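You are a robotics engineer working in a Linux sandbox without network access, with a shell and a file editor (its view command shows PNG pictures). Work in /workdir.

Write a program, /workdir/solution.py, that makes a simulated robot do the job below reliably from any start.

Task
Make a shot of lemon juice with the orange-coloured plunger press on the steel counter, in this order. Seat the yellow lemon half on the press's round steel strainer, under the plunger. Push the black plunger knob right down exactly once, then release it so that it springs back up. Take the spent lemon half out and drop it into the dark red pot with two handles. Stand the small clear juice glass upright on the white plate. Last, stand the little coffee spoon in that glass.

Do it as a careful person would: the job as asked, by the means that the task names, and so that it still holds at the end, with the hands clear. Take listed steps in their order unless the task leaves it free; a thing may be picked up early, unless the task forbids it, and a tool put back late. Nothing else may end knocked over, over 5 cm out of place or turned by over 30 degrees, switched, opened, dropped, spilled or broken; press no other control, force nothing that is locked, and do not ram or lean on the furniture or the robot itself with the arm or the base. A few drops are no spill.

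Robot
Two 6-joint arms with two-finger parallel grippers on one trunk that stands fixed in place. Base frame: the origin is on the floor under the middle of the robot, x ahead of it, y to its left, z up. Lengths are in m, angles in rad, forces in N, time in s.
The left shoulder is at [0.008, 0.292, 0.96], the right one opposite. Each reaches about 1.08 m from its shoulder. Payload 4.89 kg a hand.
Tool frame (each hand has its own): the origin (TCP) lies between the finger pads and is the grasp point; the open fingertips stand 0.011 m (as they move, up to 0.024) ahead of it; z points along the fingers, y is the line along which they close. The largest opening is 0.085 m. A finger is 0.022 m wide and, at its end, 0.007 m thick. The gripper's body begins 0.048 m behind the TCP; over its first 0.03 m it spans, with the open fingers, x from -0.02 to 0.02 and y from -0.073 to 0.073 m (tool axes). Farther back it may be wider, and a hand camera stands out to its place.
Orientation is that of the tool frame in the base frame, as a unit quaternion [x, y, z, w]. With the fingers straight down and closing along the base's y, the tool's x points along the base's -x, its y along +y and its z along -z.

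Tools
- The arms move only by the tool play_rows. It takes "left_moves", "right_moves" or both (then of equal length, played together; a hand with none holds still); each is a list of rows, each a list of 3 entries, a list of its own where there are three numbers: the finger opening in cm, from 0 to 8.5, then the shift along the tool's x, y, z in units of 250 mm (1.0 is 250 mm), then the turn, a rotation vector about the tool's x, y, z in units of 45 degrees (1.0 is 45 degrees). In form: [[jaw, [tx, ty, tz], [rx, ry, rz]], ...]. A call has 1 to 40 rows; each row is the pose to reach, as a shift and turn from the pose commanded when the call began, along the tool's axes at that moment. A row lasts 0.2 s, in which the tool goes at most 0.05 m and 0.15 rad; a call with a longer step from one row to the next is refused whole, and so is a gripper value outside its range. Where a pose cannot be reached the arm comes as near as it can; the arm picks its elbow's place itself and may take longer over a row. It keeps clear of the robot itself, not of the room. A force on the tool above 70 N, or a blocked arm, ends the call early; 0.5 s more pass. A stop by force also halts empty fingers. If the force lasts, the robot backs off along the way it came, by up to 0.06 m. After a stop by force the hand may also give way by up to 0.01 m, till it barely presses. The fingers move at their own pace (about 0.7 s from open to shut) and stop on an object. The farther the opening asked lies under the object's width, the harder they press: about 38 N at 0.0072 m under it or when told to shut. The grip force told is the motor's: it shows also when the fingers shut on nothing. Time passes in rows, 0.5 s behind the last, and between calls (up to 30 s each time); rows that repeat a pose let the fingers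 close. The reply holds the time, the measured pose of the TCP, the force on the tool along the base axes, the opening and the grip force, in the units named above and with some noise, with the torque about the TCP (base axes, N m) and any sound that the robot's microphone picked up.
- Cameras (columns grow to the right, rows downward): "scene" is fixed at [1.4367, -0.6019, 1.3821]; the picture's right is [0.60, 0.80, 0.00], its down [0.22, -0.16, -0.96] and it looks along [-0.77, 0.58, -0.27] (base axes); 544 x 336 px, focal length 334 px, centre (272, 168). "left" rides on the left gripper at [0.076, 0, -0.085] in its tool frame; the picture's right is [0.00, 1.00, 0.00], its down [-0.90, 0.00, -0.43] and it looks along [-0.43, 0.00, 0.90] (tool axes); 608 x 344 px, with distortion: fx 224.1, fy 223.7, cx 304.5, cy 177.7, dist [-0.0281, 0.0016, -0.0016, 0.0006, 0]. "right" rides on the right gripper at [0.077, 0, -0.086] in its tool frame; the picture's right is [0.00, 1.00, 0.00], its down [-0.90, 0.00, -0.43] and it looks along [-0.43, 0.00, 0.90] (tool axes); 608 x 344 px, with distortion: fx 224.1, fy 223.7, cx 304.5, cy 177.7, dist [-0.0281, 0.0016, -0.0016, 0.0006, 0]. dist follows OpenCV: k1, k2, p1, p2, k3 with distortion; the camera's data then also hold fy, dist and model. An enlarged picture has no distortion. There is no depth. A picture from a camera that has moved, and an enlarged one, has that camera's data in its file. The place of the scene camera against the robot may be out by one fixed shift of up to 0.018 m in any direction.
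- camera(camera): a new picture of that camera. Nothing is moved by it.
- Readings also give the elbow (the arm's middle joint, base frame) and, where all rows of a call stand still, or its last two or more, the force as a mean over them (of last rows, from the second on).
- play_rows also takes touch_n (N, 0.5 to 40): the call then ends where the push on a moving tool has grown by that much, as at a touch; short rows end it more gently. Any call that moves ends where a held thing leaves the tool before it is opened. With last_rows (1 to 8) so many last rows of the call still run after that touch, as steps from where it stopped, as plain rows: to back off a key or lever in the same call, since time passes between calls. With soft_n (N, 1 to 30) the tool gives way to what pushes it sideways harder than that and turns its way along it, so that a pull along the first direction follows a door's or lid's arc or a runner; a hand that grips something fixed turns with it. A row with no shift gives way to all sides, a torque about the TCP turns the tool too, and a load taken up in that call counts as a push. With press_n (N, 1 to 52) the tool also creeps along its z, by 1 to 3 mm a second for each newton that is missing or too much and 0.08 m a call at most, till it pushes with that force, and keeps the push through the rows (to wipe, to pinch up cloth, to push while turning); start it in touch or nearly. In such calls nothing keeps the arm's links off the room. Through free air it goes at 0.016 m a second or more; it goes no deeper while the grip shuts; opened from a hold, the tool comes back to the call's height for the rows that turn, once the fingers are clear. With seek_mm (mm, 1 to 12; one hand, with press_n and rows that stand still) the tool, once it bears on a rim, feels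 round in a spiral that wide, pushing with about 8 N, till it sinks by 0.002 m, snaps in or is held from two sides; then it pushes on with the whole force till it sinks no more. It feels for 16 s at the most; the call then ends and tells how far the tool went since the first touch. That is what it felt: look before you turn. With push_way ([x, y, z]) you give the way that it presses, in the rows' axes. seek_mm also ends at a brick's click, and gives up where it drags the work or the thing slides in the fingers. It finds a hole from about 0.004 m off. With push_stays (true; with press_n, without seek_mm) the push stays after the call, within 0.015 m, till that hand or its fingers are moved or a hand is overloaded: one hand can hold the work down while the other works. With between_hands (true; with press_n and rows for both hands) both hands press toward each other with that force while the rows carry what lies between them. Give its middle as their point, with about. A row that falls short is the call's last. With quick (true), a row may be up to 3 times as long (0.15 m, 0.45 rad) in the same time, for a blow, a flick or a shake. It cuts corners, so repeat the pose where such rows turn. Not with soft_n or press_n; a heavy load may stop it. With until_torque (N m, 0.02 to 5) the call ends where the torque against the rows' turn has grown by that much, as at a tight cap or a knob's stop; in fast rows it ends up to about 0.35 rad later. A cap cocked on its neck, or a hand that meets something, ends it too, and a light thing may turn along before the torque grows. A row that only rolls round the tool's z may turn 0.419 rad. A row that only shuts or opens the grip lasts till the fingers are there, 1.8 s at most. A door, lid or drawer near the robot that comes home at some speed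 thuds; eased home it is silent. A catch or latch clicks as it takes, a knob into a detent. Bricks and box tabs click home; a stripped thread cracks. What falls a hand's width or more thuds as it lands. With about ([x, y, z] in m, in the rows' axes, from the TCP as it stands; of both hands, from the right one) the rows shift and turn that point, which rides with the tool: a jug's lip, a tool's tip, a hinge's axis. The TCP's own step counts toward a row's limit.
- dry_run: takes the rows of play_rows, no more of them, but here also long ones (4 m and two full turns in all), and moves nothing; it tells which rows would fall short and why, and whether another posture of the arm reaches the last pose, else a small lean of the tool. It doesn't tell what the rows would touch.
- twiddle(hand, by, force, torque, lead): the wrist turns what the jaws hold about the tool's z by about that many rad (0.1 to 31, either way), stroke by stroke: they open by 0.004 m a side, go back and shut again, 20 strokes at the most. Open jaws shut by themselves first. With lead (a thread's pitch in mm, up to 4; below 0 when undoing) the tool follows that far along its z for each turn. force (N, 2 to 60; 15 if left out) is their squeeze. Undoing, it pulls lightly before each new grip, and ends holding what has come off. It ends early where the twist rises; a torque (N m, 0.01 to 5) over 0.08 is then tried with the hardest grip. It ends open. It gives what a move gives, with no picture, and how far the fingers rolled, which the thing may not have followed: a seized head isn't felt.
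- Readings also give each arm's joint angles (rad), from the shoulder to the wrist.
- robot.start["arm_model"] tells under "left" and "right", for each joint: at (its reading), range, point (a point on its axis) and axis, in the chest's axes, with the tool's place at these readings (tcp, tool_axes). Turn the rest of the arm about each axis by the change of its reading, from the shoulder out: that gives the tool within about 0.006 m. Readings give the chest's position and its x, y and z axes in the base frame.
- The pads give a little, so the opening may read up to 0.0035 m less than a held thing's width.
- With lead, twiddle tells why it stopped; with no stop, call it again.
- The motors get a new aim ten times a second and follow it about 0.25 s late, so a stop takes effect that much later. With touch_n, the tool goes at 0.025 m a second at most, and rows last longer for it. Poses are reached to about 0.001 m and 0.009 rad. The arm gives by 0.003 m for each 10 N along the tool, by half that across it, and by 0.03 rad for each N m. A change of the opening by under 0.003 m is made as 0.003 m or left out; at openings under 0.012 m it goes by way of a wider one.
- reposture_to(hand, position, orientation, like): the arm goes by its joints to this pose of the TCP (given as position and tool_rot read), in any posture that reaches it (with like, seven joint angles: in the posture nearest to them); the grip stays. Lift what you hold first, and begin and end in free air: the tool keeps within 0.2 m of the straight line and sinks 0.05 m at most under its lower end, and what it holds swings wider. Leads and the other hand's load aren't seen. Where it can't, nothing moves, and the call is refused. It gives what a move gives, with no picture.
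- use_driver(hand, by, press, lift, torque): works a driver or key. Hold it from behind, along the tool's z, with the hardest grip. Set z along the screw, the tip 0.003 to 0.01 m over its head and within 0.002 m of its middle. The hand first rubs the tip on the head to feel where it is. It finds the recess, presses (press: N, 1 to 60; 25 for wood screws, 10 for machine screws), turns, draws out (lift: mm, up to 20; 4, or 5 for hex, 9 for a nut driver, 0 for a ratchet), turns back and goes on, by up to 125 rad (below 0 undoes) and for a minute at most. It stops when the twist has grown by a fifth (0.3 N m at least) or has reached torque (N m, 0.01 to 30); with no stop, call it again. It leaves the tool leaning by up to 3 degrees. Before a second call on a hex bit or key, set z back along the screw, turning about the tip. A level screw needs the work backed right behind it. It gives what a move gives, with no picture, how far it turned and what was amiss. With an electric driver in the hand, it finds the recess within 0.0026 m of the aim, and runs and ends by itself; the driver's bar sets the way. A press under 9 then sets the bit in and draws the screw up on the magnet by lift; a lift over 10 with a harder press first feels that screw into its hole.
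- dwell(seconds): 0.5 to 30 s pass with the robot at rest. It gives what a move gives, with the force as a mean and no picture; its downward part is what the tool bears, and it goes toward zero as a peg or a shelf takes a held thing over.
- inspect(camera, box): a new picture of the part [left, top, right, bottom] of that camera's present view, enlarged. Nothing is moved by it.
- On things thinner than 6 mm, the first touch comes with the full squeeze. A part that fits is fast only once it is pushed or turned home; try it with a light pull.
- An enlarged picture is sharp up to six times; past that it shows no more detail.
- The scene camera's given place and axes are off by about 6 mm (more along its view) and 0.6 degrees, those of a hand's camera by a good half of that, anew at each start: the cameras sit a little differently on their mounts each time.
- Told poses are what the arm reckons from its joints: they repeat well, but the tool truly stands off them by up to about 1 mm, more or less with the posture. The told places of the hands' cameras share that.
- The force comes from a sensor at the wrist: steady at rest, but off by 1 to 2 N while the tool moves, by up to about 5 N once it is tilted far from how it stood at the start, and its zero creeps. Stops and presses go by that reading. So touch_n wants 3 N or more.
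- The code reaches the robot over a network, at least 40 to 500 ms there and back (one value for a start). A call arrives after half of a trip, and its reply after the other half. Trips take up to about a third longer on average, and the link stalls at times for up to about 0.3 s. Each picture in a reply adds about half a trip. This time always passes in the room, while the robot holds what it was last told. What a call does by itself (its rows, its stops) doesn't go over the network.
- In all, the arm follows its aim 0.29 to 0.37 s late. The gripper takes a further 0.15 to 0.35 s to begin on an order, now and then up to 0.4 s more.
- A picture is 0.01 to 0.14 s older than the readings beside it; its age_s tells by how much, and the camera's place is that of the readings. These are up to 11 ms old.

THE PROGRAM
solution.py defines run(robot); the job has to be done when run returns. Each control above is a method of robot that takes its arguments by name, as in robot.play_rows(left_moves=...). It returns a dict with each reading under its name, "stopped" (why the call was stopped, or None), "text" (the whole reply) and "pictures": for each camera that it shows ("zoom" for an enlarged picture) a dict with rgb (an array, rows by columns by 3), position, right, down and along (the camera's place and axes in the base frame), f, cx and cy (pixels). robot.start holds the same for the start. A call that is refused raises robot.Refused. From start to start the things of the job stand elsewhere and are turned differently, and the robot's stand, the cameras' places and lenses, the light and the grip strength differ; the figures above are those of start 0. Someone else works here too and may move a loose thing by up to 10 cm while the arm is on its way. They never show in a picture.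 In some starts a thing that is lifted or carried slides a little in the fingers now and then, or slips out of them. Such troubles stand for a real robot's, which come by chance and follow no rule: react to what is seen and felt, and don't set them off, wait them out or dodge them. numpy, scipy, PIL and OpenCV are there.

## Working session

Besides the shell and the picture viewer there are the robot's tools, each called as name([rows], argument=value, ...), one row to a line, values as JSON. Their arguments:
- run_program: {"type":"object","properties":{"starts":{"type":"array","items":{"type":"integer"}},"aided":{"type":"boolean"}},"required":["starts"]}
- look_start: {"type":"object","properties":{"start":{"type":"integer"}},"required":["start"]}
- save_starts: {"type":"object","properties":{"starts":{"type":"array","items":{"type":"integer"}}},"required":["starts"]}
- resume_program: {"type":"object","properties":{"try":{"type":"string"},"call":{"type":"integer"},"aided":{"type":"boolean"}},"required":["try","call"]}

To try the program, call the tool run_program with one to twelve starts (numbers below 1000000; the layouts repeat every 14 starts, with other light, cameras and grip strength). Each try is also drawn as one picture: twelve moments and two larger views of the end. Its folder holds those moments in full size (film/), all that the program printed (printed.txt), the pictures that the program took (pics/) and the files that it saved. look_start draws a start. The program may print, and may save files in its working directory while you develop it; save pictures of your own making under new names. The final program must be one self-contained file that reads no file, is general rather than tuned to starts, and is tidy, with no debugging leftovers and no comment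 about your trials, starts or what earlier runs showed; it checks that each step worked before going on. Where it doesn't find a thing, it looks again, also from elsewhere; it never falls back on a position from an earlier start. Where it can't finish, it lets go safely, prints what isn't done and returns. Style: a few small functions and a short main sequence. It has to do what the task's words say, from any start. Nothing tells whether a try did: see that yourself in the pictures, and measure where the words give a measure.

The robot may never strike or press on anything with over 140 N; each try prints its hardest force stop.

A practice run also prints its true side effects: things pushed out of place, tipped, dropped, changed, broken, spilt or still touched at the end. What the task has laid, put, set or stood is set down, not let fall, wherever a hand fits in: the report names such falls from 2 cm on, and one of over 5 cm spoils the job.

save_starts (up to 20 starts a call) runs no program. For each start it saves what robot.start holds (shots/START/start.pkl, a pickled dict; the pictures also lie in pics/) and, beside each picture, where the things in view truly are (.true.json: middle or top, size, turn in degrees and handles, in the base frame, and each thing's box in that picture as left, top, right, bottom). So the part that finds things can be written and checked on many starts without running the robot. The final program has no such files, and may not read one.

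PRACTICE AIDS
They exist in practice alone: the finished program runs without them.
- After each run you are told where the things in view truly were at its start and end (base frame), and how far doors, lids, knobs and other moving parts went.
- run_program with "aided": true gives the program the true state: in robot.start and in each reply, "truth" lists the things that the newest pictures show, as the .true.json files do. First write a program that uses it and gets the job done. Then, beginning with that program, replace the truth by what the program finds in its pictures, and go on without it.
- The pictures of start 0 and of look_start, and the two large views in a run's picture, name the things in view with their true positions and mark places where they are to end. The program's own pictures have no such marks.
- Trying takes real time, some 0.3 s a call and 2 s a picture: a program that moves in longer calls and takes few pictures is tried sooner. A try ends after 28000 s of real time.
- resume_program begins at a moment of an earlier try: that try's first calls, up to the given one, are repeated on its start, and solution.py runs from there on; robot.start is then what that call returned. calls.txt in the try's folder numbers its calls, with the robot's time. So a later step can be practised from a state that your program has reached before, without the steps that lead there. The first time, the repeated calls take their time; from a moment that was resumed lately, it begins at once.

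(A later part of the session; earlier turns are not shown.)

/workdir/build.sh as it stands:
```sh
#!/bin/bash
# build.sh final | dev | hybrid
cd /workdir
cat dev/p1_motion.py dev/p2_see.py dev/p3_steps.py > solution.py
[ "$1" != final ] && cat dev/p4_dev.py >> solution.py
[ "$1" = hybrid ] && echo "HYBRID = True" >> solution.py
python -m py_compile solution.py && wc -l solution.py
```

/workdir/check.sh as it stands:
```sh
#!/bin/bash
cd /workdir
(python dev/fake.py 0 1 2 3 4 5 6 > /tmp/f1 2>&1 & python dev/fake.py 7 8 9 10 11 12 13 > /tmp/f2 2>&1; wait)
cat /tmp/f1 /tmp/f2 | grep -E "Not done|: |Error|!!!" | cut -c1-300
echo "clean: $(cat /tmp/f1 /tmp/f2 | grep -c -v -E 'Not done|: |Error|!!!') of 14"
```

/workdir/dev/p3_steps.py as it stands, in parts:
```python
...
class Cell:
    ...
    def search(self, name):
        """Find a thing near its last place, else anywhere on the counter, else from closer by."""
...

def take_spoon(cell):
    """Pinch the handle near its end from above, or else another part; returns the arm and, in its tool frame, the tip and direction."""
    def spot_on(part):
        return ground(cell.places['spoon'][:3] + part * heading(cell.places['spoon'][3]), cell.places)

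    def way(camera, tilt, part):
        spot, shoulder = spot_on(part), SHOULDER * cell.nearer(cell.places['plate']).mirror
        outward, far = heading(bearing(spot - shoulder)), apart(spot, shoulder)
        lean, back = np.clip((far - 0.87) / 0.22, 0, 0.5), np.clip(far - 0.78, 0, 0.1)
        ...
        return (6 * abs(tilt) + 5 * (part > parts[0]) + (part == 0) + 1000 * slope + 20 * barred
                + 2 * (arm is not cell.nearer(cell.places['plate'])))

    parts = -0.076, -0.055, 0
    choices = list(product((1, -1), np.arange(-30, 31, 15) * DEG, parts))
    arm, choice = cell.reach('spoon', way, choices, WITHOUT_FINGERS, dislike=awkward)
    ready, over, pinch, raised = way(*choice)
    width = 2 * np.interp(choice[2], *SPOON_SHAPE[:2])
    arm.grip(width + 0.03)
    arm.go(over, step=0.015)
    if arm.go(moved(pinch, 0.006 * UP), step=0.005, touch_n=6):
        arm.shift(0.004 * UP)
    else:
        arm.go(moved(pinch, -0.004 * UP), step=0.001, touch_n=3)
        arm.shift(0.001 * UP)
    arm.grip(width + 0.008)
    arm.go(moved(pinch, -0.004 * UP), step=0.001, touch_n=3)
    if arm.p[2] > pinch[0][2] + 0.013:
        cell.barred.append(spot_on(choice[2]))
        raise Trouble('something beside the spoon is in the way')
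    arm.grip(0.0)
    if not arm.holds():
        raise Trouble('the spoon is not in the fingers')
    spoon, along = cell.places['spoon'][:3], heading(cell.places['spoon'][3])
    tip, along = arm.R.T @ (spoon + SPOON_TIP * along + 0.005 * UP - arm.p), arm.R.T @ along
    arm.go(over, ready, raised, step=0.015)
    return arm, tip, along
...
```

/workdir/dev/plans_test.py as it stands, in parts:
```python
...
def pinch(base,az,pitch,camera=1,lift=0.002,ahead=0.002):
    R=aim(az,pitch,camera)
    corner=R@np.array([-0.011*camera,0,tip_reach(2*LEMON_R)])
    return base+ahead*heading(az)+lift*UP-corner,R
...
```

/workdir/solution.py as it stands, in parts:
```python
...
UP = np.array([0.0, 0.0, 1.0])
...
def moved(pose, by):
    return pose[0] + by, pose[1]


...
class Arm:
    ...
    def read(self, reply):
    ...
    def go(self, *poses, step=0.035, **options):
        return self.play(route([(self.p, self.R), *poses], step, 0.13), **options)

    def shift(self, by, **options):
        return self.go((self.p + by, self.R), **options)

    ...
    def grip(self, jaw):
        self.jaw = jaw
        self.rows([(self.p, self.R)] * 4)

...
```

```bash
cd /workdir && for s in 112 115 120 122; do echo "--- $s"; awk '/== push_the/{f=1} /== see_the/{f=0} f' runs/038_start$s/log.txt | grep "t=" | awk '{print}' | grep -E "p=\[ ?[0-9.]+ +-?[0-9.]+ +1\.(2|30)" | cut -c1-110 | tail -14; done; ls runs | head -30; cat runs/038_start112/calls.txt | wc -l
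```

```text
--- 112
  t=265.7 l p=[0.8602 0.0472 1.2568] err=[-0.7  0.   4.8] F=[-0.7 -2.9  8.2] w=0.0 g=34.2   
  t=267.4 l p=[0.86   0.0472 1.25  ] err=[0.  0.3 1.2] F=[ 1.1 -0.7  9.5] w=0.0 g=34.1   
  t=269.1 l p=[0.86   0.0474 1.2463] err=[-0.3 -0.1  4.3] F=[ 3.6 -2.9 17.6] w=0.0 g=33.8   
  t=270.9 l p=[0.8596 0.0472 1.2447] err=[-1.5  0.1  6.4] F=[ 5.  -1.9 28.8] w=0.0 g=34.2   
  t=272.6 l p=[0.8597 0.0474 1.2414] err=[-1.4  0.2  4.7] F=[ 3.3 -4.2 36.4] w=0.0 g=34.0   
  t=274.3 l p=[0.8594 0.0473 1.2385] err=[-1.3  0.6  5.1] F=[ 4.1 -3.2 45. ] w=0.0 g=33.8   
  t=276.0 l p=[0.8593 0.0476 1.2352] err=[-1.3  0.7  4.7] F=[ 7.7 -4.  53.4] w=0.0 g=34.6   
  t=277.1 l p=[0.8593 0.0475 1.2347] err=[-2.3  0.6  2.2] F=[ 2.1 -3.1 54.8] w=0.0 g=33.2   
  t=281.3 l p=[0.8688 0.0448 1.266 ] err=[  9.5  -2.7 -29.9] F=[-3.3 -0.3  5.5] w=0.0 g=33.4   
  t=292.1 l p=[0.4698 0.4005 1.3004] err=[-0.2  0.5  0.4] F=[ 1.3 -1.1 -0.8] w=0.0851 g=0.1   
  t=293.1 l p=[0.4702 0.4005 1.2994] err=[ 0.2  0.5 -0.6] F=[ 0.7 -1.4 -1.2] w=0.0851 g=0.1   
--- 115
  t=134.5 r p=[ 0.4694 -0.3998  1.2998] err=[-0.6  0.2 -0.2] F=[1.2 1.2 0.4] w=0.0852 g=0.1   
  t=147.1 l p=[0.4704 0.3996 1.3006] err=[ 0.4 -0.4  0.6] F=[ 0.2  0.8 -0.6] w=0.0852 g=0.0   
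  t=151.1 r p=[ 0.8125 -0.0163  1.3094] err=[-0.2 -0.2 11.9] F=[0.  2.6 1.9] w=0.0 g=23.7 {'touch_n': 3} stopp
  t=153.5 r p=[ 0.8117 -0.0163  1.257 ] err=[-0.8  0.   5.6] F=[ 0.   2.7 10.6] w=0.0 g=23.2   
  t=155.2 r p=[ 0.8116 -0.0164  1.2495] err=[-0.2 -0.4  0.5] F=[ 0.1  1.2 11.7] w=0.0 g=24.0   
  t=157.0 r p=[ 0.8114 -0.0165  1.2462] err=[-0.3  0.1  4.7] F=[ 3.5  2.5 19.8] w=0.0 g=24.2   
  t=158.7 r p=[ 0.8113 -0.0162  1.2443] err=[-1.2  0.1  6.1] F=[ 4.1  2.5 31.1] w=0.0 g=24.1   
  t=160.4 r p=[ 0.8113 -0.0165  1.2413] err=[-1.3 -0.5  5. ] F=[ 4.5  3.  38.6] w=0.0 g=23.9   
  t=162.2 r p=[ 0.8107 -0.0165  1.2379] err=[-2.  -0.4  4.6] F=[ 4.4  4.  46.5] w=0.0 g=24.1   
  t=163.7 r p=[ 0.8107 -0.0167  1.2349] err=[-1.4 -0.9  4.8] F=[ 3.9  2.6 55.4] w=0.0 g=23.7   
  t=164.9 r p=[ 0.8108 -0.0168  1.2344] err=[-1.2 -0.3  1.6] F=[ 2.6  2.7 56.9] w=0.0 g=23.7   
  t=169.1 r p=[ 0.8194 -0.0138  1.2677] err=[  8.6   3.  -28.1] F=[-4.2  1.8  8.2] w=0.0 g=24.1   
  t=180.0 r p=[ 0.4699 -0.3995  1.2987] err=[-0.1  0.5 -1.3] F=[0.9 1.  0.5] w=0.0852 g=0.2   
  t=181.0 r p=[ 0.4699 -0.4001  1.3009] err=[-0.1 -0.1  0.9] F=[ 1.2  0.6 -0.3] w=0.0852 g=0.1   
--- 120
  t=220.5 l p=[0.4707 0.4004 1.2998] err=[ 0.7  0.4 -0.2] F=[-1.7  0.2 -0.1] w=0.0851 g=0.1   
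  t=241.3 l p=[0.9643 0.0989 1.2573] err=[-0.6  0.   4.6] F=[-2.5  0.7  8.2] w=0.0 g=11.7   
  t=243.4 l p=[0.9644 0.0988 1.2499] err=[-0.  -0.1  0.6] F=[-2.4  1.1  9.2] w=0.0 g=10.6   
  t=245.4 l p=[0.9644 0.0989 1.2463] err=[-0.2 -0.   4.4] F=[ 0.6  0.6 16.2] w=0.0 g=11.1   
  t=247.3 l p=[0.9639 0.0992 1.2448] err=[-1.6  0.3  6.5] F=[ 3.  -1.2 27.6] w=0.0 g=10.9   
  t=249.4 l p=[0.9639 0.0992 1.2434] err=[-1.8  0.6  6.6] F=[ 3.2 -0.6 36.7] w=0.0 g=11.1   
  t=251.4 l p=[0.9637 0.0992 1.2408] err=[-2.1  0.4  5.4] F=[ 3.  -0.5 44.9] w=0.0 g=11.2   
  t=253.4 l p=[0.9634 0.0993 1.2383] err=[-2.1  0.5  5.5] F=[ 0.9 -0.5 53.2] w=0.0 g=11.1   
  t=255.1 l p=[0.9631 0.0993 1.237 ] err=[-1.5  0.4  3.8] F=[ 1.6  1.1 58.5] w=0.0 g=11.4   
  t=256.6 l p=[0.9631 0.0993 1.2361] err=[-1.4 -0.1  2.1] F=[-0.3  0.5 61.1] w=0.0 g=10.9   
  t=258.0 l p=[0.9633 0.0993 1.2354] err=[-0.6  0.1  1.3] F=[-3.1  1.3 63.8] w=0.0 g=11.4   
  t=262.6 l p=[0.9761 0.0966 1.2596] err=[ 12.8  -2.7 -36.6] F=[-6.6  1.4  6.9] w=0.0 g=10.9   
  t=275.1 l p=[0.4699 0.3996 1.3001] err=[-0.1 -0.4  0.1] F=[-1.7  0.6 -0.2] w=0.0847 g=0.0   
  t=276.2 l p=[0.4701 0.3997 1.3002] err=[ 0.1 -0.3  0.2] F=[-1.3  0.6  0.1] w=0.0847 g=0.0   
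--- 122
  t=147.0 l p=[0.4704 0.4007 1.2998] err=[ 0.4  0.7 -0.2] F=[-0.4  0.  -1. ] w=0.085 g=0.1   
  t=151.0 r p=[ 0.915  -0.0165  1.3079] err=[ 0.  -0.1 11.7] F=[5.8 1.7 0. ] w=0.0 g=29.8 {'touch_n': 3} stopp
  t=153.3 r p=[ 0.914  -0.0164  1.2558] err=[-1.   0.1  5.9] F=[6.1 0.6 8.9] w=0.0 g=30.1   
  t=155.1 r p=[ 0.9142 -0.0165  1.2482] err=[-0.8 -0.1  0.4] F=[ 1.6 -1.   9.8] w=0.0 g=29.6   
  t=156.8 r p=[ 0.9142 -0.0166  1.2452] err=[0.4 0.4 5. ] F=[ 8.3  2.5 18.7] w=0.0 g=29.7   
  t=158.6 r p=[ 0.9137 -0.0168  1.2444] err=[-2.2 -0.7  7.2] F=[ 6.   1.6 28.7] w=0.0 g=29.7   
  t=160.3 r p=[ 0.9136 -0.0167  1.2425] err=[-1.1 -0.2  6.1] F=[ 8.7  4.1 38.2] w=0.0 g=30.3   
  t=162.1 r p=[ 0.9132 -0.0169  1.2399] err=[-2.2 -1.2  5.4] F=[ 7.7  1.8 46.2] w=0.0 g=29.9   
  t=163.8 r p=[ 0.9131 -0.0168  1.2374] err=[-1.6 -0.2  5.4] F=[ 7.3  2.1 55. ] w=0.0 g=30.1   
  t=165.2 r p=[ 0.9132 -0.0169  1.2358] err=[-1.2 -0.5  2.8] F=[ 6.9  1.3 59.2] w=0.0 g=29.6   
  t=166.3 r p=[ 0.9131 -0.0166  1.2349] err=[-1.3  0.1  1.8] F=[ 4.2  0.8 62.6] w=0.0 g=30.3   
  t=170.6 r p=[ 0.9247 -0.0131  1.261 ] err=[ 11.6   3.5 -35. ] F=[-0.6 -0.3  6.7] w=0.0 g=29.6   
  t=182.5 r p=[ 0.4701 -0.3994  1.3001] err=[0.1 0.6 0.1] F=[ 3.6  0.2 -1.2] w=0.085 g=0.1   
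  t=183.4 r p=[ 0.4704 -0.3998  1.3002] err=[0.4 0.2 0.2] F=[ 3.4  0.  -1.3] w=0.085 g=0.0   
002_start10
002_start8
003_start10
004_start0
005_start0
006_start0
007_start0
008_start0
009_start0
009_start8
010_start0
011_start0
012_start0
012_start8
013_start0
014_start1
015_start0
015_start1
015_start8
016_start2
016_start3
017_start3
018_start3
019_start3
020_start14
020_start15
020_start16
020_start17
020_start18
020_start19
301
```

```bash
cd /workdir && python - <<'E'
s=open('dev/p3_steps.py').read()
old=s[s.index("    arm.grip(width + 0.03)\n    arm.go(over, step=0.015)"):s.index("        cell.barred.append(spot_on(choice[2]))")]
s=s.replace(old,"""    arm.grip(width + 0.03)
    arm.go(over, step=0.015)
    if not feel_down_astride(arm, pinch, width):
""")
s=s.replace("def take_spoon(cell):",'''def feel_down_astride(arm, pinch, width):
    """Lower the fingers till they touch, narrow them round a thin part and lower them again; tells whether they got down."""
    if arm.go(moved(pinch, 0.006 * UP), step=0.005, touch_n=6):
        arm.shift(0.004 * UP)
    else:
        arm.go(moved(pinch, -0.004 * UP), step=0.001, touch_n=3)
        arm.shift(0.001 * UP)
    arm.grip(width + 0.008)
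    arm.go(moved(pinch, -0.004 * UP), step=0.001, touch_n=3)
    return arm.p[2] < pinch[0][2] + 0.013


def take_spoon(cell):''')
open('dev/p3_steps.py','w').write(s)
E
./check.sh; ./build.sh final; sed -n '/^def feel_down_astride/,/^def lay_spoon/p' solution.py; python - <<'E'
import ast,re,collections
src=open('/workdir/solution.py').read(); t=ast.parse(src)
defs=[n.name for n in ast.walk(t) if isinstance(n,(ast.FunctionDef,ast.ClassDef))]+[x.id for n in t.body if isinstance(n,ast.Assign) for tg in n.targets for x in ast.walk(tg) if isinstance(x,ast.Name)]
print('unused:',[d for d in defs if len(re.findall(r'\b'+d+r'\b',src))<2])
print('longest line',max(map(len,src.split('\n'))))
print([l for l in src.split('\n') if re.search(r'open\(|truth|pickle|print\(|trial|debug|start \d',l)])
E
```

```text
clean: 14 of 14
1074 solution.py
def feel_down_astride(arm, pinch, width):
    """Lower the fingers till they touch, narrow them round a thin part and lower them again; tells whether they got down."""
    if arm.go(moved(pinch, 0.006 * UP), step=0.005, touch_n=6):
        arm.shift(0.004 * UP)
    else:
        arm.go(moved(pinch, -0.004 * UP), step=0.001, touch_n=3)
        arm.shift(0.001 * UP)
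    arm.grip(width + 0.008)
    arm.go(moved(pinch, -0.004 * UP), step=0.001, touch_n=3)
    return arm.p[2] < pinch[0][2] + 0.013


def take_spoon(cell):
    """Pinch the handle near its end from above, or else another part; returns the arm and, in its tool frame, the tip and direction."""
    def spot_on(part):
        return ground(cell.places['spoon'][:3] + part * heading(cell.places['spoon'][3]), cell.places)

    def way(camera, tilt, part):
        spot, shoulder = spot_on(part), SHOULDER * cell.nearer(cell.places['plate']).mirror
        outward, far = heading(bearing(spot - shoulder)), apart(spot, shoulder)
        lean, back = np.clip((far - 0.87) / 0.22, 0, 0.5), np.clip(far - 0.78, 0, 0.1)
        R = Rot.from_rotvec(lean * np.cross(outward, UP)).as_matrix() @ aim(cell.places['spoon'][3], 90 * DEG - tilt, camera)
        pinch = spot - tip_reach(0.02) * R[:, 2] + 0.012 * np.hypot(*R[:2, 2]) * UP, R
        aside = 0.12 * UP if apart(spot, cell.places['glass']) < 0.14 else 0.06 * UP - 0.025 * outward
        return [moved(pinch, aside), moved(pinch, 0.04 * UP), pinch, moved(pinch, 0.14 * UP - back * outward)]

    def awkward(arm, camera, tilt, part):
        slope = ground(spot_on(part) + 0.02 * AROUND, cell.places)[:, 2].max() - spot_on(part)[2]
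        barred = sum(apart(spot_on(part), spot) < 0.012 for spot in cell.barred)
        return (6 * abs(tilt) + 5 * (part > parts[0]) + (part == 0) + 1000 * slope + 20 * barred
                + 2 * (arm is not cell.nearer(cell.places['plate'])))

    parts = -0.076, -0.055, 0
    choices = list(product((1, -1), np.arange(-30, 31, 15) * DEG, parts))
    arm, choice = cell.reach('spoon', way, choices, WITHOUT_FINGERS, dislike=awkward)
    ready, over, pinch, raised = way(*choice)
    width = 2 * np.interp(choice[2], *SPOON_SHAPE[:2])
    arm.grip(width + 0.03)
    arm.go(over, step=0.015)
    if not feel_down_astride(arm, pinch, width):
        cell.barred.append(spot_on(choice[2]))
        raise Trouble('something beside the spoon is in the way')
    arm.grip(0.0)
    if not arm.holds():
        raise Trouble('the spoon is not in the fingers')
    spoon, along = cell.places['spoon'][:3], heading(cell.places['spoon'][3])
    tip, along = arm.R.T @ (spoon + SPOON_TIP * along + 0.005 * UP - arm.p), arm.R.T @ along
    arm.go(over, ready, raised, step=0.015)
    return arm, tip, along


def lay_spoon_in_the_clear(cell, arm, tip, along):
unused: ['run']
longest line 139
['            print(f"{step.__name__.replace(\'_\', \' \')}: {trouble}")', "        print('Not done:', step.__name__.replace('_', ' '))"]
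```

run_program(starts=[201,202,203,204,205,206,207,208,209,210,211,212])

```text
start 201: the program ran to its end; ended at 415 s after 247 calls; force stops 0; side effects: none; picture: runs/040_start201/film.png
truly, at the start (base frame, m): lemon half middle [0.645, -0.24, 0.902], turned 168.0 degrees; citrus press strainer top [0.78, -0.06, 1.034], turned 90.0 degrees; citrus press plunger middle [0.78, -0.06, 1.193], slid to -0.0 (shut 0.0, open 0.086); enamel pot middle [0.686, 0.296, 0.94], turned -161.0 degrees; small glass middle [0.797, -0.025, 0.942], turned -26.0 degrees; serving platter middle [0.684, -0.248, 0.894], turned 168.0 degrees; coffee spoon middle [0.633, -0.498, 0.885], turned -159.0 degrees
truly, at the end (base frame, m): lemon half middle [0.713, 0.305, 0.894], turned -161.0 degrees; citrus press strainer top [0.78, -0.06, 1.034], turned 90.0 degrees; citrus press plunger middle [0.78, -0.06, 1.193], slid to -0.0 (shut 0.0, open 0.086); enamel pot middle [0.686, 0.296, 0.94], turned -161.0 degrees; small glass middle [0.681, -0.253, 0.939], turned -24.0 degrees; serving platter middle [0.684, -0.248, 0.894], turned 168.0 degrees; coffee spoon middle [0.695, -0.252, 0.954], turned -178.0 degrees; heat lamp switch middle [0.769, 0.25, 1.432], turned to -30.0 degrees (shut -30.0, open 30.0)
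truly, parts that move: citrus press plunger slides from 0 (shut) to 86 (open) mm: -0 at the start, -0 to 74.2 on the way, -0 at the end; brava sauce pump head slides from 0 (shut) to 30 (open) mm: -0 at the start, -0 to -0 on the way, -0 at the end; napkin drawer slides from 0 (shut) to 400 (open) mm: 0 at the start, 0 to 0 on the way, 0 at the end; roll drawer slides from 0 (shut) to 400 (open) mm: 0 at the start, 0 to 0 on the way, 0 at the end; dish cupboard left door turns from 0 (shut) to 105 (open) degrees: 0 at the start, 0 to 0 on the way, 0 at the end; toaster browning dial turns from 0 (shut) to 250 (open) degrees: 100 at the start, 100 to 100 on the way, 100 at the end; heat lamp switch turns from -30 (shut) to 30 (open) degrees: -30 at the start, -30 to -30 on the way, -30 at the end

start 202: the program ran to its end; ended at 1546 s after 654 calls; force stops 0; side effects: none; picture: runs/040_start202/film.png
truly, at the start (base frame, m): lemon half middle [0.881, -0.373, 0.902], turned 22.0 degrees; citrus press strainer top [0.93, -0.11, 1.034], turned 90.0 degrees; citrus press plunger middle [0.93, -0.11, 1.193], slid to -0.0 (shut 0.0, open 0.086); enamel pot middle [0.894, 0.209, 0.94], turned 175.0 degrees; small glass middle [0.946, -0.076, 0.942], turned 37.0 degrees; serving platter middle [0.844, -0.388, 0.894], turned 22.0 degrees; coffee spoon middle [0.832, -0.577, 0.885], turned -180.0 degrees
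truly, at the end (base frame, m): lemon half middle [0.916, 0.199, 0.897], turned 51.0 degrees; citrus press strainer top [0.93, -0.11, 1.034], turned 90.0 degrees; citrus press plunger middle [0.93, -0.11, 1.193], slid to -0.0 (shut 0.0, open 0.086); enamel pot middle [0.894, 0.209, 0.94], turned 175.0 degrees; small glass middle [0.826, -0.393, 0.939], turned 8.0 degrees; serving platter middle [0.844, -0.388, 0.894], turned 22.0 degrees; coffee spoon middle [0.906, -0.493, 0.885], turned 177.0 degrees
truly, parts that move: citrus press plunger slides from 0 (shut) to 86 (open) mm: -0 at the start, -0 to 75.6 on the way, -0 at the end; napkin drawer slides from 0 (shut) to 400 (open) mm: 0 at the start, 0 to 0 on the way, 0 at the end; brava sauce pump head slides from 0 (shut) to 30 (open) mm: -0 at the start, -0 to -0 on the way, -0 at the end; alioli pump head slides from 0 (shut) to 30 (open) mm: -0 at the start, -0 to -0 on the way, -0 at the end; roll drawer slides from 0 (shut) to 400 (open) mm: 0 at the start, 0 to 0 on the way, 0 at the end; toaster browning dial turns from 0 (shut) to 250 (open) degrees: 100 at the start, 100 to 100 on the way, 100 at the end; toaster lever slides from 0 (shut) to 76 (open) mm: -0 at the start, -0 to -0 on the way, -0 at the end; toaster cancel button slides from 0 (shut) to 2 (open) mm: -0 at the start, -0 to -0 on the way, -0 at the end
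stand the spoon in the glass: the spoon is not in the fingers
stand the spoon in the glass: stopped in row 5 (right hand): the held thing left the tool
stand the spoon in the glass: the spoon cannot be found
stand the spoon in the glass: the spoon is not where it was
stand the spoon in the glass: the spoon is not where it was
stand the spoon in the glass: the spoon is not where it was
stand the spoon in the glass: the spoon is not where it was
Not done: stand the spoon in the glass

start 203: the program ran to its end; ended at 411 s after 223 calls; force stops 0; side effects: none; picture: runs/040_start203/film.png
truly, at the start (base frame, m): lemon half middle [0.737, -0.219, 0.902], turned 106.0 degrees; citrus press strainer top [0.88, -0.06, 1.034], turned 90.0 degrees; citrus press plunger middle [0.88, -0.06, 1.193], slid to -0.0 (shut 0.0, open 0.086); enamel pot middle [0.796, 0.448, 0.94], turned 98.0 degrees; small glass middle [0.88, -0.06, 0.942], turned -90.0 degrees; serving platter middle [0.748, -0.258, 0.894], turned 106.0 degrees; coffee spoon middle [0.839, -0.545, 0.885], turned -131.0 degrees
truly, at the end (base frame, m): citrus press strainer top [0.88, -0.06, 1.034], turned 90.0 degrees; citrus press plunger middle [0.88, -0.06, 1.193], slid to -0.0 (shut 0.0, open 0.086); enamel pot middle [0.796, 0.448, 0.94], turned 98.0 degrees; small glass middle [0.743, -0.257, 0.939], turned -90.0 degrees; serving platter middle [0.748, -0.258, 0.894], turned 106.0 degrees; coffee spoon middle [0.749, -0.257, 0.95], turned 180.0 degrees
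truly, parts that move: citrus press plunger slides from 0 (shut) to 86 (open) mm: -0 at the start, -0 to 73.5 on the way, -0 at the end; brava sauce pump head slides from 0 (shut) to 30 (open) mm: -0 at the start, -0 to -0 on the way, -0 at the end; napkin drawer slides from 0 (shut) to 400 (open) mm: 0 at the start, 0 to 0 on the way, 0 at the end; roll drawer slides from 0 (shut) to 400 (open) mm: 0 at the start, 0 to 0 on the way, 0 at the end; alioli pump head slides from 0 (shut) to 30 (open) mm: -0 at the start, -0 to -0 on the way, -0 at the end; toaster browning dial turns from 0 (shut) to 250 (open) degrees: 100 at the start, 100 to 100 on the way, 100 at the end; toaster lever slides from 0 (shut) to 76 (open) mm: -0 at the start, -0 to -0 on the way, -0 at the end

start 204: the program ran to its end; ended at 491 s after 280 calls; force stops 0; side effects: none; picture: runs/040_start204/film.png
truly, at the start (base frame, m): lemon half middle [0.864, -0.049, 0.902], turned 79.0 degrees; citrus press strainer top [0.98, 0.09, 1.034], turned 90.0 degrees; citrus press plunger middle [0.98, 0.09, 1.193], slid to -0.0 (shut 0.0, open 0.086); enamel pot middle [0.898, 0.327, 0.94], turned 34.0 degrees; small glass middle [0.933, 0.098, 0.942], turned 11.0 degrees; serving platter middle [0.856, -0.088, 0.894], turned 79.0 degrees; coffee spoon middle [0.846, -0.351, 0.885], turned -83.0 degrees
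truly, at the end (base frame, m): lemon half middle [0.929, 0.323, 0.898], turned 79.0 degrees; citrus press strainer top [0.98, 0.09, 1.034], turned 90.0 degrees; citrus press plunger middle [0.98, 0.09, 1.193], slid to -0.0 (shut 0.0, open 0.086); enamel pot middle [0.898, 0.327, 0.94], turned 34.0 degrees; small glass middle [0.851, -0.093, 0.939], turned -2.0 degrees; serving platter middle [0.856, -0.088, 0.894], turned 79.0 degrees; coffee spoon middle [0.864, -0.087, 0.954], turned -168.0 degrees
truly, parts that move: citrus press plunger slides from 0 (shut) to 86 (open) mm: -0 at the start, -0 to 74.1 on the way, -0 at the end; napkin drawer slides from 0 (shut) to 400 (open) mm: 0 at the start, 0 to 0 on the way, 0 at the end; brava sauce pump head slides from 0 (shut) to 30 (open) mm: -0 at the start, -0 to -0 on the way, -0 at the end; roll drawer slides from 0 (shut) to 400 (open) mm: 0 at the start, 0 to 0 on the way, 0 at the end; dish cupboard left door turns from 0 (shut) to 105 (open) degrees: 0 at the start, 0 to 0 on the way, 0 at the end; alioli pump head slides from 0 (shut) to 30 (open) mm: -0 at the start, -0 to -0 on the way, -0 at the end
put the glass under the spout: the glass has been moved
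stand the spoon in the glass: stopped in row 11 (right hand): the held thing left the tool

start 205: the program ran to its end; ended at 416 s after 230 calls; force stops 0; side effects: none; picture: runs/040_start205/film.png
truly, at the start (base frame, m): lemon half middle [0.896, -0.185, 0.902], turned -102.0 degrees; citrus press strainer top [0.83, 0.04, 1.034], turned 90.0 degrees; citrus press plunger middle [0.83, 0.04, 1.193], slid to -0.0 (shut 0.0, open 0.086); enamel pot middle [0.738, 0.29, 0.94], turned 166.0 degrees; small glass middle [0.83, 0.04, 0.942], turned -90.0 degrees; serving platter middle [0.904, -0.146, 0.894], turned -102.0 degrees; coffee spoon middle [0.793, -0.361, 0.885], turned -58.0 degrees
truly, at the end (base frame, m): citrus press strainer top [0.83, 0.04, 1.034], turned 90.0 degrees; citrus press plunger middle [0.83, 0.04, 1.193], slid to -0.0 (shut 0.0, open 0.086); enamel pot middle [0.738, 0.29, 0.94], turned 166.0 degrees; small glass middle [0.888, -0.158, 0.939], turned -93.0 degrees; serving platter middle [0.904, -0.146, 0.894], turned -102.0 degrees; coffee spoon middle [0.896, -0.147, 0.955], turned -133.0 degrees
truly, parts that move: citrus press plunger slides from 0 (shut) to 86 (open) mm: -0 at the start, -0 to 74.6 on the way, -0 at the end; napkin drawer slides from 0 (shut) to 400 (open) mm: 0 at the start, 0 to 0 on the way, 0 at the end; alioli pump head slides from 0 (shut) to 30 (open) mm: -0 at the start, -0 to -0 on the way, -0 at the end; brava sauce pump head slides from 0 (shut) to 30 (open) mm: -0 at the start, -0 to -0 on the way, -0 at the end; roll drawer slides from 0 (shut) to 400 (open) mm: 0 at the start, 0 to 0 on the way, 0 at the end; dish cupboard left door turns from 0 (shut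) to 105 (open) degrees: 0 at the start, 0 to 0 on the way, 0 at the end
stand the spoon in the glass: stopped in row 20 (right hand): the held thing left the tool

start 206: the program ran to its end; ended at 401 s after 226 calls; force stops 0; side effects: none; picture: runs/040_start206/film.png
truly, at the start (base frame, m): lemon half middle [1.021, -0.218, 0.902], turned 9.0 degrees; citrus press strainer top [0.93, -0.01, 1.034], turned 90.0 degrees; citrus press plunger middle [0.93, -0.01, 1.193], slid to -0.0 (shut 0.0, open 0.086); enamel pot middle [0.866, 0.32, 0.94], turned -103.0 degrees; small glass middle [0.93, -0.01, 0.942], turned -90.0 degrees; serving platter middle [0.982, -0.225, 0.894], turned 9.0 degrees; coffee spoon middle [0.894, -0.508, 0.885], turned 38.0 degrees
truly, at the end (base frame, m): lemon half middle [0.894, 0.313, 0.895], turned 39.0 degrees; citrus press strainer top [0.93, -0.01, 1.034], turned 90.0 degrees; citrus press plunger middle [0.93, -0.01, 1.193], slid to -0.0 (shut 0.0, open 0.086); enamel pot middle [0.866, 0.32, 0.94], turned -103.0 degrees; small glass middle [0.968, -0.221, 0.939], turned -122.0 degrees; serving platter middle [0.982, -0.225, 0.894], turned 9.0 degrees; coffee spoon middle [0.973, -0.22, 0.95], turned -160.0 degrees
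truly, parts that move: citrus press plunger slides from 0 (shut) to 86 (open) mm: -0 at the start, -0 to 74.1 on the way, -0 at the end; napkin drawer slides from 0 (shut) to 400 (open) mm: 0 at the start, 0 to 0 on the way, 0 at the end; alioli pump head slides from 0 (shut) to 30 (open) mm: -0 at the start, -0 to -0 on the way, -0 at the end; brava sauce pump head slides from 0 (shut) to 30 (open) mm: -0 at the start, -0 to -0 on the way, -0 at the end; roll drawer slides from 0 (shut) to 400 (open) mm: 0 at the start, 0 to 0 on the way, 0 at the end; toaster browning dial turns from 0 (shut) to 250 (open) degrees: 100 at the start, 100 to 100 on the way, 100 at the end; toaster lever slides from 0 (shut) to 76 (open) mm: -0 at the start, -0 to -0 on the way, -0 at the end

start 207: the program ran to its end; ended at 459 s after 247 calls; force stops 0; side effects: none; picture: runs/040_start207/film.png
truly, at the start (base frame, m): lemon half middle [0.696, -0.289, 0.902], turned 8.0 degrees; citrus press strainer top [0.78, 0.04, 1.034], turned 90.0 degrees; citrus press plunger middle [0.78, 0.04, 1.193], slid to -0.0 (shut 0.0, open 0.086); enamel pot middle [0.742, 0.428, 0.94], turned -82.0 degrees; small glass middle [0.797, 0.076, 0.942], turned -149.0 degrees; serving platter middle [0.656, -0.295, 0.894], turned 8.0 degrees; coffee spoon middle [0.584, -0.48, 0.884], turned 1.0 degrees
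truly, at the end (base frame, m): lemon half middle [0.772, 0.432, 0.895], turned 70.0 degrees; citrus press strainer top [0.78, 0.04, 1.034], turned 90.0 degrees; citrus press plunger middle [0.78, 0.04, 1.193], slid to -0.0 (shut 0.0, open 0.086); enamel pot middle [0.742, 0.428, 0.94], turned -82.0 degrees; small glass middle [0.655, -0.297, 0.939], turned 180.0 degrees; serving platter middle [0.656, -0.295, 0.894], turned 8.0 degrees; coffee spoon middle [0.663, -0.301, 0.952], turned 160.0 degrees
truly, parts that move: citrus press plunger slides from 0 (shut) to 86 (open) mm: -0 at the start, -0 to 73.8 on the way, -0 at the end; napkin drawer slides from 0 (shut) to 400 (open) mm: 0 at the start, 0 to 0 on the way, 0 at the end; brava sauce pump head slides from 0 (shut) to 30 (open) mm: -0 at the start, -0 to -0 on the way, -0 at the end; alioli pump head slides from 0 (shut) to 30 (open) mm: -0 at the start, -0 to -0 on the way, -0 at the end; dish cupboard left door turns from 0 (shut) to 105 (open) degrees: 0 at the start, 0 to 0 on the way, 0 at the end; roll drawer slides from 0 (shut) to 400 (open) mm: 0 at the start, 0 to 0 on the way, 0 at the end; toaster browning dial turns from 0 (shut) to 250 (open) degrees: 100 at the start, 100 to 100 on the way, 100 at the end

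start 208: the program ran to its end; ended at 588 s after 291 calls; force stops 0; side effects: none; picture: runs/040_start208/film.png
truly, at the start (base frame, m): lemon half middle [0.84, -0.114, 0.902], turned 82.0 degrees; citrus press strainer top [0.93, 0.09, 1.034], turned 90.0 degrees; citrus press plunger middle [0.93, 0.09, 1.193], slid to -0.0 (shut 0.0, open 0.086); enamel pot middle [0.957, 0.464, 0.94], turned -159.0 degrees; small glass middle [0.891, 0.097, 0.942], turned -109.0 degrees; serving platter middle [0.834, -0.154, 0.894], turned 82.0 degrees; coffee spoon middle [0.95, -0.474, 0.885], turned 89.0 degrees
truly, at the end (base frame, m): lemon half middle [0.983, 0.461, 0.893], turned 94.0 degrees; citrus press strainer top [0.93, 0.09, 1.034], turned 90.0 degrees; citrus press plunger middle [0.93, 0.09, 1.193], slid to -0.0 (shut 0.0, open 0.086); enamel pot middle [0.957, 0.464, 0.94], turned -159.0 degrees; small glass middle [0.827, -0.153, 0.939], turned -136.0 degrees; serving platter middle [0.834, -0.154, 0.894], turned 82.0 degrees; coffee spoon middle [0.833, -0.153, 0.95], turned -171.0 degrees
truly, parts that move: citrus press plunger slides from 0 (shut) to 86 (open) mm: -0 at the start, -0 to 76 on the way, -0 at the end; heat lamp switch turns from -30 (shut) to 30 (open) degrees: -30 at the start, -30 to -30 on the way, -30 at the end; napkin drawer slides from 0 (shut) to 400 (open) mm: 0 at the start, 0 to 0 on the way, 0 at the end; brava sauce pump head slides from 0 (shut) to 30 (open) mm: -0 at the start, -0 to -0 on the way, -0 at the end; alioli pump head slides from 0 (shut) to 30 (open) mm: -0 at the start, -0 to -0 on the way, -0 at the end; roll drawer slides from 0 (shut) to 400 (open) mm: 0 at the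 start, 0 to 0 on the way, 0 at the end; toaster cancel button slides from 0 (shut) to 2 (open) mm: -0 at the start, -0 to -0 on the way, -0 at the end; toaster browning dial turns from 0 (shut) to 250 (open) degrees: 100 at the start, 100 to 100 on the way, 100 at the end
put the glass under the spout: the glass has been moved

start 209: the program ran to its end; ended at 426 s after 241 calls; force stops 0; side effects: none; picture: runs/040_start209/film.png
truly, at the start (base frame, m): lemon half middle [0.806, -0.121, 0.902], turned -162.0 degrees; citrus press strainer top [0.93, 0.09, 1.034], turned 90.0 degrees; citrus press plunger middle [0.93, 0.09, 1.193], slid to -0.0 (shut 0.0, open 0.086); enamel pot middle [0.956, 0.396, 0.94], turned 1.0 degrees; small glass middle [0.896, 0.075, 0.942], turned 98.0 degrees; serving platter middle [0.844, -0.109, 0.894], turned -162.0 degrees; coffee spoon middle [0.901, -0.382, 0.885], turned -116.0 degrees
truly, at the end (base frame, m): lemon half middle [0.984, 0.393, 0.898], turned -123.0 degrees; citrus press strainer top [0.93, 0.09, 1.034], turned 90.0 degrees; citrus press plunger middle [0.93, 0.09, 1.193], slid to -0.0 (shut 0.0, open 0.086); enamel pot middle [0.956, 0.396, 0.94], turned 0.0 degrees; small glass middle [0.837, -0.111, 0.939], turned 109.0 degrees; serving platter middle [0.844, -0.109, 0.894], turned -162.0 degrees; coffee spoon middle [0.843, -0.109, 0.95], turned -171.0 degrees
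truly, parts that move: citrus press plunger slides from 0 (shut) to 86 (open) mm: -0 at the start, -0 to 75 on the way, -0 at the end; heat lamp switch turns from -30 (shut) to 30 (open) degrees: -30 at the start, -30 to -30 on the way, -30 at the end; napkin drawer slides from 0 (shut) to 400 (open) mm: 0 at the start, 0 to 0 on the way, 0 at the end; brava sauce pump head slides from 0 (shut) to 30 (open) mm: -0 at the start, -0 to -0 on the way, -0 at the end; roll drawer slides from 0 (shut) to 400 (open) mm: 0 at the start, 0 to 0 on the way, 0 at the end; alioli pump head slides from 0 (shut) to 30 (open) mm: -0 at the start, -0 to -0 on the way, -0 at the end; toaster browning dial turns from 0 (shut) to 250 (open) degrees: 100 at the start, 100 to 100 on the way, 100 at the end; toaster lever slides from 0 (shut) to 76 (open) mm: -0 at the start, -0 to -0 on the way, -0 at the end

start 210: the program ran to its end; ended at 461 s after 236 calls; force stops 0; side effects: none; picture: runs/040_start210/film.png
truly, at the start (base frame, m): lemon half middle [0.744, -0.207, 0.902], turned -83.0 degrees; citrus press strainer top [0.88, 0.04, 1.034], turned 90.0 degrees; citrus press plunger middle [0.88, 0.04, 1.193], slid to -0.0 (shut 0.0, open 0.086); enamel pot middle [0.774, 0.434, 0.94], turned -40.0 degrees; small glass middle [0.923, 0.05, 0.942], turned -157.0 degrees; serving platter middle [0.739, -0.167, 0.894], turned -83.0 degrees; coffee spoon middle [0.716, -0.408, 0.885], turned 66.0 degrees
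truly, at the end (base frame, m): lemon half middle [0.797, 0.444, 0.898], turned -23.0 degrees; citrus press strainer top [0.88, 0.04, 1.034], turned 90.0 degrees; citrus press plunger middle [0.88, 0.04, 1.193], slid to -0.0 (shut 0.0, open 0.086); enamel pot middle [0.774, 0.434, 0.94], turned -40.0 degrees; small glass middle [0.728, -0.17, 0.939], turned -179.0 degrees; serving platter middle [0.739, -0.167, 0.894], turned -83.0 degrees; coffee spoon middle [0.732, -0.165, 0.95], turned -145.0 degrees; heat lamp switch middle [0.869, 0.35, 1.432], turned to -30.0 degrees (shut -30.0, open 30.0)
truly, parts that move: citrus press plunger slides from 0 (shut) to 86 (open) mm: -0 at the start, -0 to 74.9 on the way, -0 at the end; heat lamp switch turns from -30 (shut) to 30 (open) degrees: -30 at the start, -30 to -30 on the way, -30 at the end; napkin drawer slides from 0 (shut) to 400 (open) mm: 0 at the start, 0 to 0 on the way, 0 at the end; brava sauce pump head slides from 0 (shut) to 30 (open) mm: -0 at the start, -0 to -0 on the way, -0 at the end; dish cupboard left door turns from 0 (shut) to 105 (open) degrees: 0 at the start, 0 to 0 on the way, 0 at the end; roll drawer slides from 0 (shut) to 400 (open) mm: 0 at the start, 0 to 0 on the way, 0 at the end; toaster browning dial turns from 0 (shut) to 250 (open) degrees: 100 at the start, 100 to 100 on the way, 100 at the end; alioli pump head slides from 0 (shut) to 30 (open) mm: -0 at the start, -0 to -0 on the way, -0 at the end

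start 211: the program ran to its end; ended at 428 s after 256 calls; force stops 0; side effects: none; picture: runs/040_start211/film.png
truly, at the start (base frame, m): lemon half middle [0.759, -0.177, 0.902], turned -158.0 degrees; citrus press strainer top [0.78, 0.04, 1.034], turned 90.0 degrees; citrus press plunger middle [0.78, 0.04, 1.193], slid to -0.0 (shut 0.0, open 0.086); enamel pot middle [0.698, 0.429, 0.94], turned 82.0 degrees; small glass middle [0.78, 0.04, 0.942], turned -90.0 degrees; serving platter middle [0.796, -0.162, 0.894], turned -158.0 degrees; coffee spoon middle [0.721, -0.457, 0.885], turned 160.0 degrees
truly, at the end (base frame, m): citrus press strainer top [0.78, 0.04, 1.034], turned 90.0 degrees; citrus press plunger middle [0.78, 0.04, 1.193], slid to -0.0 (shut 0.0, open 0.086); enamel pot middle [0.698, 0.429, 0.94], turned 82.0 degrees; small glass middle [0.795, -0.165, 0.939], turned -92.0 degrees; serving platter middle [0.796, -0.162, 0.894], turned -158.0 degrees; coffee spoon middle [0.802, -0.165, 0.95], turned -172.0 degrees
truly, parts that move: citrus press plunger slides from 0 (shut) to 86 (open) mm: -0 at the start, -0 to 74.3 on the way, -0 at the end; napkin drawer slides from 0 (shut) to 400 (open) mm: 0 at the start, 0 to 0 on the way, 0 at the end; alioli pump head slides from 0 (shut) to 30 (open) mm: -0 at the start, -0 to -0 on the way, -0 at the end; brava sauce pump head slides from 0 (shut) to 30 (open) mm: -0 at the start, -0 to -0 on the way, -0 at the end; roll drawer slides from 0 (shut) to 400 (open) mm: 0 at the start, 0 to 0 on the way, 0 at the end; toaster browning dial turns from 0 (shut) to 250 (open) degrees: 100 at the start, 100 to 100 on the way, 100 at the end; toaster lever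 slides from 0 (shut) to 76 (open) mm: -0 at the start, -0 to -0 on the way, -0 at the end
stand the spoon in the glass: the spoon is not in the fingers

start 212: the program ran to its end; ended at 571 s after 266 calls; force stops 0; side effects: none; picture: runs/040_start212/film.png
truly, at the start (base frame, m): lemon half middle [0.759, -0.28, 0.902], turned -166.0 degrees; citrus press strainer top [0.88, -0.06, 1.034], turned 90.0 degrees; citrus press plunger middle [0.88, -0.06, 1.193], slid to -0.0 (shut 0.0, open 0.086); enamel pot middle [0.976, 0.323, 0.94], turned -74.0 degrees; small glass middle [0.902, -0.028, 0.942], turned 121.0 degrees; serving platter middle [0.798, -0.27, 0.894], turned -166.0 degrees; coffee spoon middle [0.875, -0.478, 0.885], turned 114.0 degrees
truly, at the end (base frame, m): lemon half middle [0.998, 0.317, 0.898], turned -117.0 degrees; citrus press strainer top [0.88, -0.06, 1.034], turned 90.0 degrees; citrus press plunger middle [0.88, -0.06, 1.193], slid to -0.0 (shut 0.0, open 0.086); enamel pot middle [0.976, 0.323, 0.94], turned -74.0 degrees; small glass middle [0.788, -0.271, 0.939], turned 95.0 degrees; serving platter middle [0.798, -0.27, 0.894], turned -166.0 degrees; coffee spoon middle [0.794, -0.27, 0.951], turned 178.0 degrees; heat lamp switch middle [0.869, 0.25, 1.432], turned to -30.0 degrees (shut -30.0, open 30.0)
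truly, parts that move: citrus press plunger slides from 0 (shut) to 86 (open) mm: -0 at the start, -0 to 74.4 on the way, -0 at the end; heat lamp switch turns from -30 (shut) to 30 (open) degrees: -30 at the start, -30 to -30 on the way, -30 at the end; brava sauce pump head slides from 0 (shut) to 30 (open) mm: -0 at the start, -0 to -0 on the way, -0 at the end; napkin drawer slides from 0 (shut) to 400 (open) mm: 0 at the start, 0 to 0 on the way, 0 at the end; roll drawer slides from 0 (shut) to 400 (open) mm: 0 at the start, 0 to 0 on the way, 0 at the end; alioli pump head slides from 0 (shut) to 30 (open) mm: -0 at the start, -0 to -0 on the way, -0 at the end; toaster browning dial turns from 0 (shut) to 250 (open) degrees: 100 at the start, 100 to 100 on the way, 100 at the end; toaster lever slides from 0 (shut) to 76 (open) mm: -0 at the start, -0 to -0 on the way, -0 at the end
put the glass under the spout: the glass has been moved
```

View /workdir/runs/040_start202/film.png

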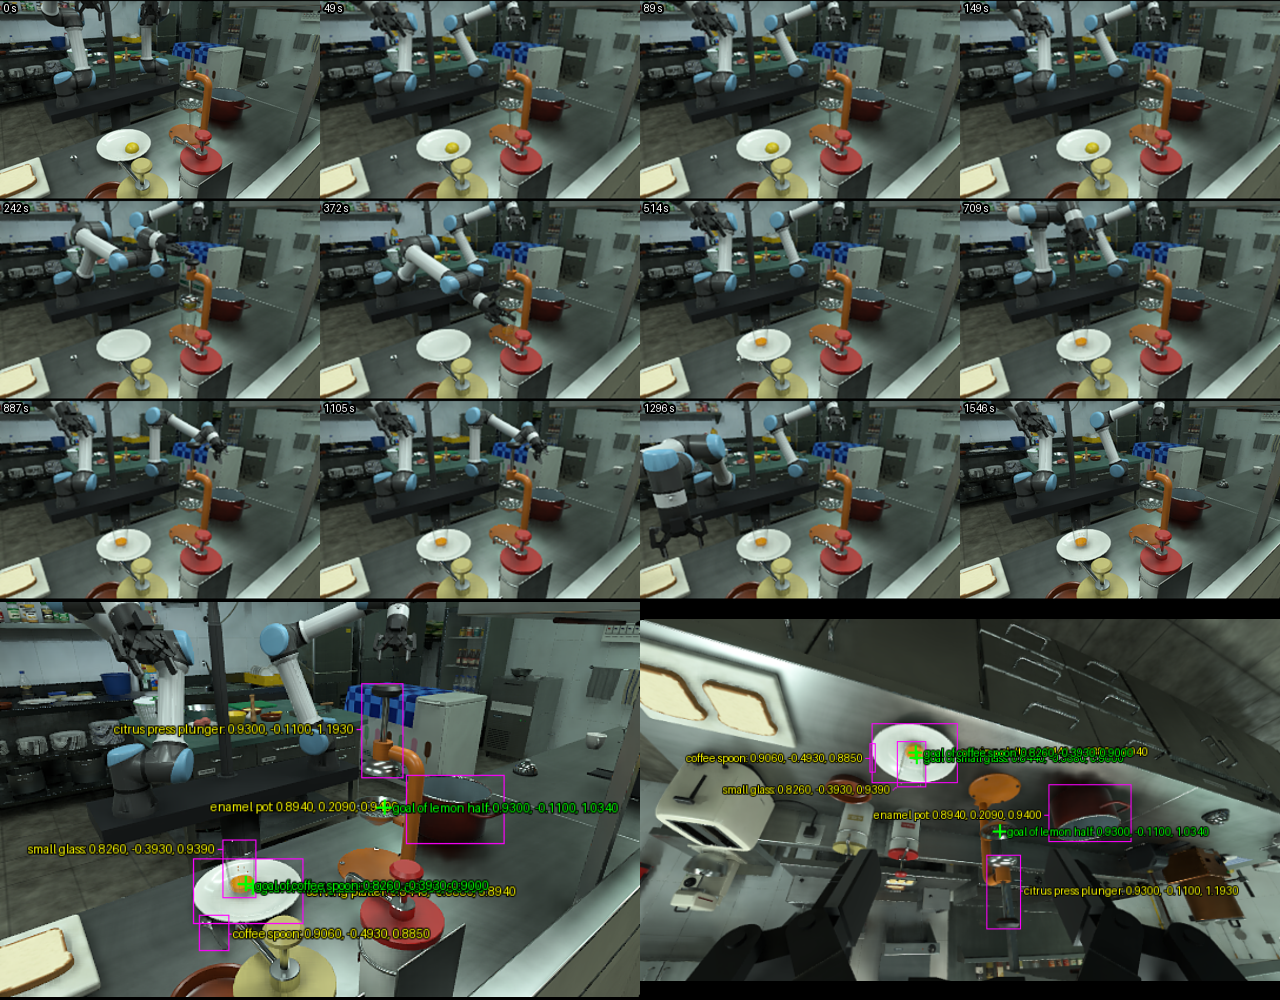

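```bash
cd /workdir; ls runs/040_start202; ls runs/040_start202/pics | wc -l; ls runs/040_start202/pics | tr '\n' ' ' | cut -c1-3000; grep -c inspect runs/040_start202/calls.txt; cat runs/040_start202/pics/$(ls runs/040_start202/pics | grep json | tail -1)
```

```text
calls.txt
film
film.png
pics
printed.txt
solution.py
462
000_left.json 000_left.png 000_right.json 000_right.png 000_scene.json 000_scene.png 008_zoom.json 008_zoom.png 010_zoom.json 010_zoom.png 012_zoom.json 012_zoom.png 015_zoom.json 015_zoom.png 017_zoom.json 017_zoom.png 019_zoom.json 019_zoom.png 022_zoom.json 022_zoom.png 024_zoom.json 024_zoom.png 027_zoom.json 027_zoom.png 029_zoom.json 029_zoom.png 032_zoom.json 032_zoom.png 034_zoom.json 034_zoom.png 037_zoom.json 037_zoom.png 038_zoom.json 038_zoom.png 045_zoom.json 045_zoom.png 046_zoom.json 046_zoom.png 047_zoom.json 047_zoom.png 054_zoom.json 054_zoom.png 056_zoom.json 056_zoom.png 059_zoom.json 059_zoom.png 061_zoom.json 061_zoom.png 063_zoom.json 063_zoom.png 073_zoom.json 073_zoom.png 074_zoom.json 074_zoom.png 076_zoom.json 076_zoom.png 085_zoom.json 085_zoom.png 094_zoom.json 094_zoom.png 095_zoom.json 095_zoom.png 097_zoom.json 097_zoom.png 100_zoom.json 100_zoom.png 102_zoom.json 102_zoom.png 103_zoom.json 103_zoom.png 108_zoom.json 108_zoom.png 109_zoom.json 109_zoom.png 125_zoom.json 125_zoom.png 131_zoom.json 131_zoom.png 132_zoom.json 132_zoom.png 134_zoom.json 134_zoom.png 135_zoom.json 135_zoom.png 143_zoom.json 143_zoom.png 144_zoom.json 144_zoom.png 164_zoom.json 164_zoom.png 166_zoom.json 166_zoom.png 168_zoom.json 168_zoom.png 169_zoom.json 169_zoom.png 170_zoom.json 170_zoom.png 172_zoom.json 172_zoom.png 173_zoom.json 173_zoom.png 175_zoom.json 175_zoom.png 180_zoom.json 180_zoom.png 181_zoom.json 181_zoom.png 190_zoom.json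 190_zoom.png 197_zoom.json 197_zoom.png 198_zoom.json 198_zoom.png 204_zoom.json 204_zoom.png 205_zoom.json 205_zoom.png 207_zoom.json 207_zoom.png 214_zoom.json 214_zoom.png 215_zoom.json 215_zoom.png 217_zoom.json 217_zoom.png 231_zoom.json 231_zoom.png 237_zoom.json 237_zoom.png 245_zoom.json 245_zoom.png 247_zoom.json 247_zoom.png 249_zoom.json 249_zoom.png 251_zoom.json 251_zoom.png 253_zoom.json 253_zoom.png 254_zoom.json 254_zoom.png 257_zoom.json 257_zoom.png 261_zoom.json 261_zoom.png 262_zoom.json 262_zoom.png 279_zoom.json 279_zoom.png 280_zoom.json 280_zoom.png 281_zoom.json 281_zoom.png 282_zoom.json 282_zoom.png 284_zoom.json 284_zoom.png 286_zoom.json 286_zoom.png 287_zoom.json 287_zoom.png 289_zoom.json 289_zoom.png 292_zoom.json 292_zoom.png 294_zoom.json 294_zoom.png 298_zoom.json 298_zoom.png 299_zoom.json 299_zoom.png 305_zoom.json 305_zoom.png 310_zoom.json 310_zoom.png 311_zoom.json 311_zoom.png 330_zoom.json 330_zoom.png 331_zoom.json 331_zoom.png 332_zoom.json 332_zoom.png 333_zoom.json 333_zoom.png 335_zoom.json 335_zoom.png 337_zoom.json 337_zoom.png 339_zoom.json 339_zoom.png 341_zoom.json 341_zoom.png 343_zoom.json 343_zoom.png 345_zoom.json 345_zoom.png 350_zoom.json 350_zoom.png 351_zoom.json 351_zoom.png 354_zoom.json 354_zoom.png 355_zoom.json 355_zoom.png 363_zoom.json 363_zoom.png 364_zoom.json 364_zoom.png 368_zoom.json 368_zoom.png 369_zoom.json 369_zoom.png 377_zoom.json 377_zoom.png 378_zoom.json 378_zoom.png 381_zoom.json 381_zoom.png 382_zoom.json 382_zoom.png
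228
{"position": [0.3987, 0.4867, 1.3289], "right": [0.7669, 0.6419, -0.0003], "down": [0.3231, -0.3856, 0.8643], "along": [0.5546, -0.6628, -0.5031], "f": 1104.0, "cx": 580.7, "cy": 23.5, "age_s": 0.026}
```

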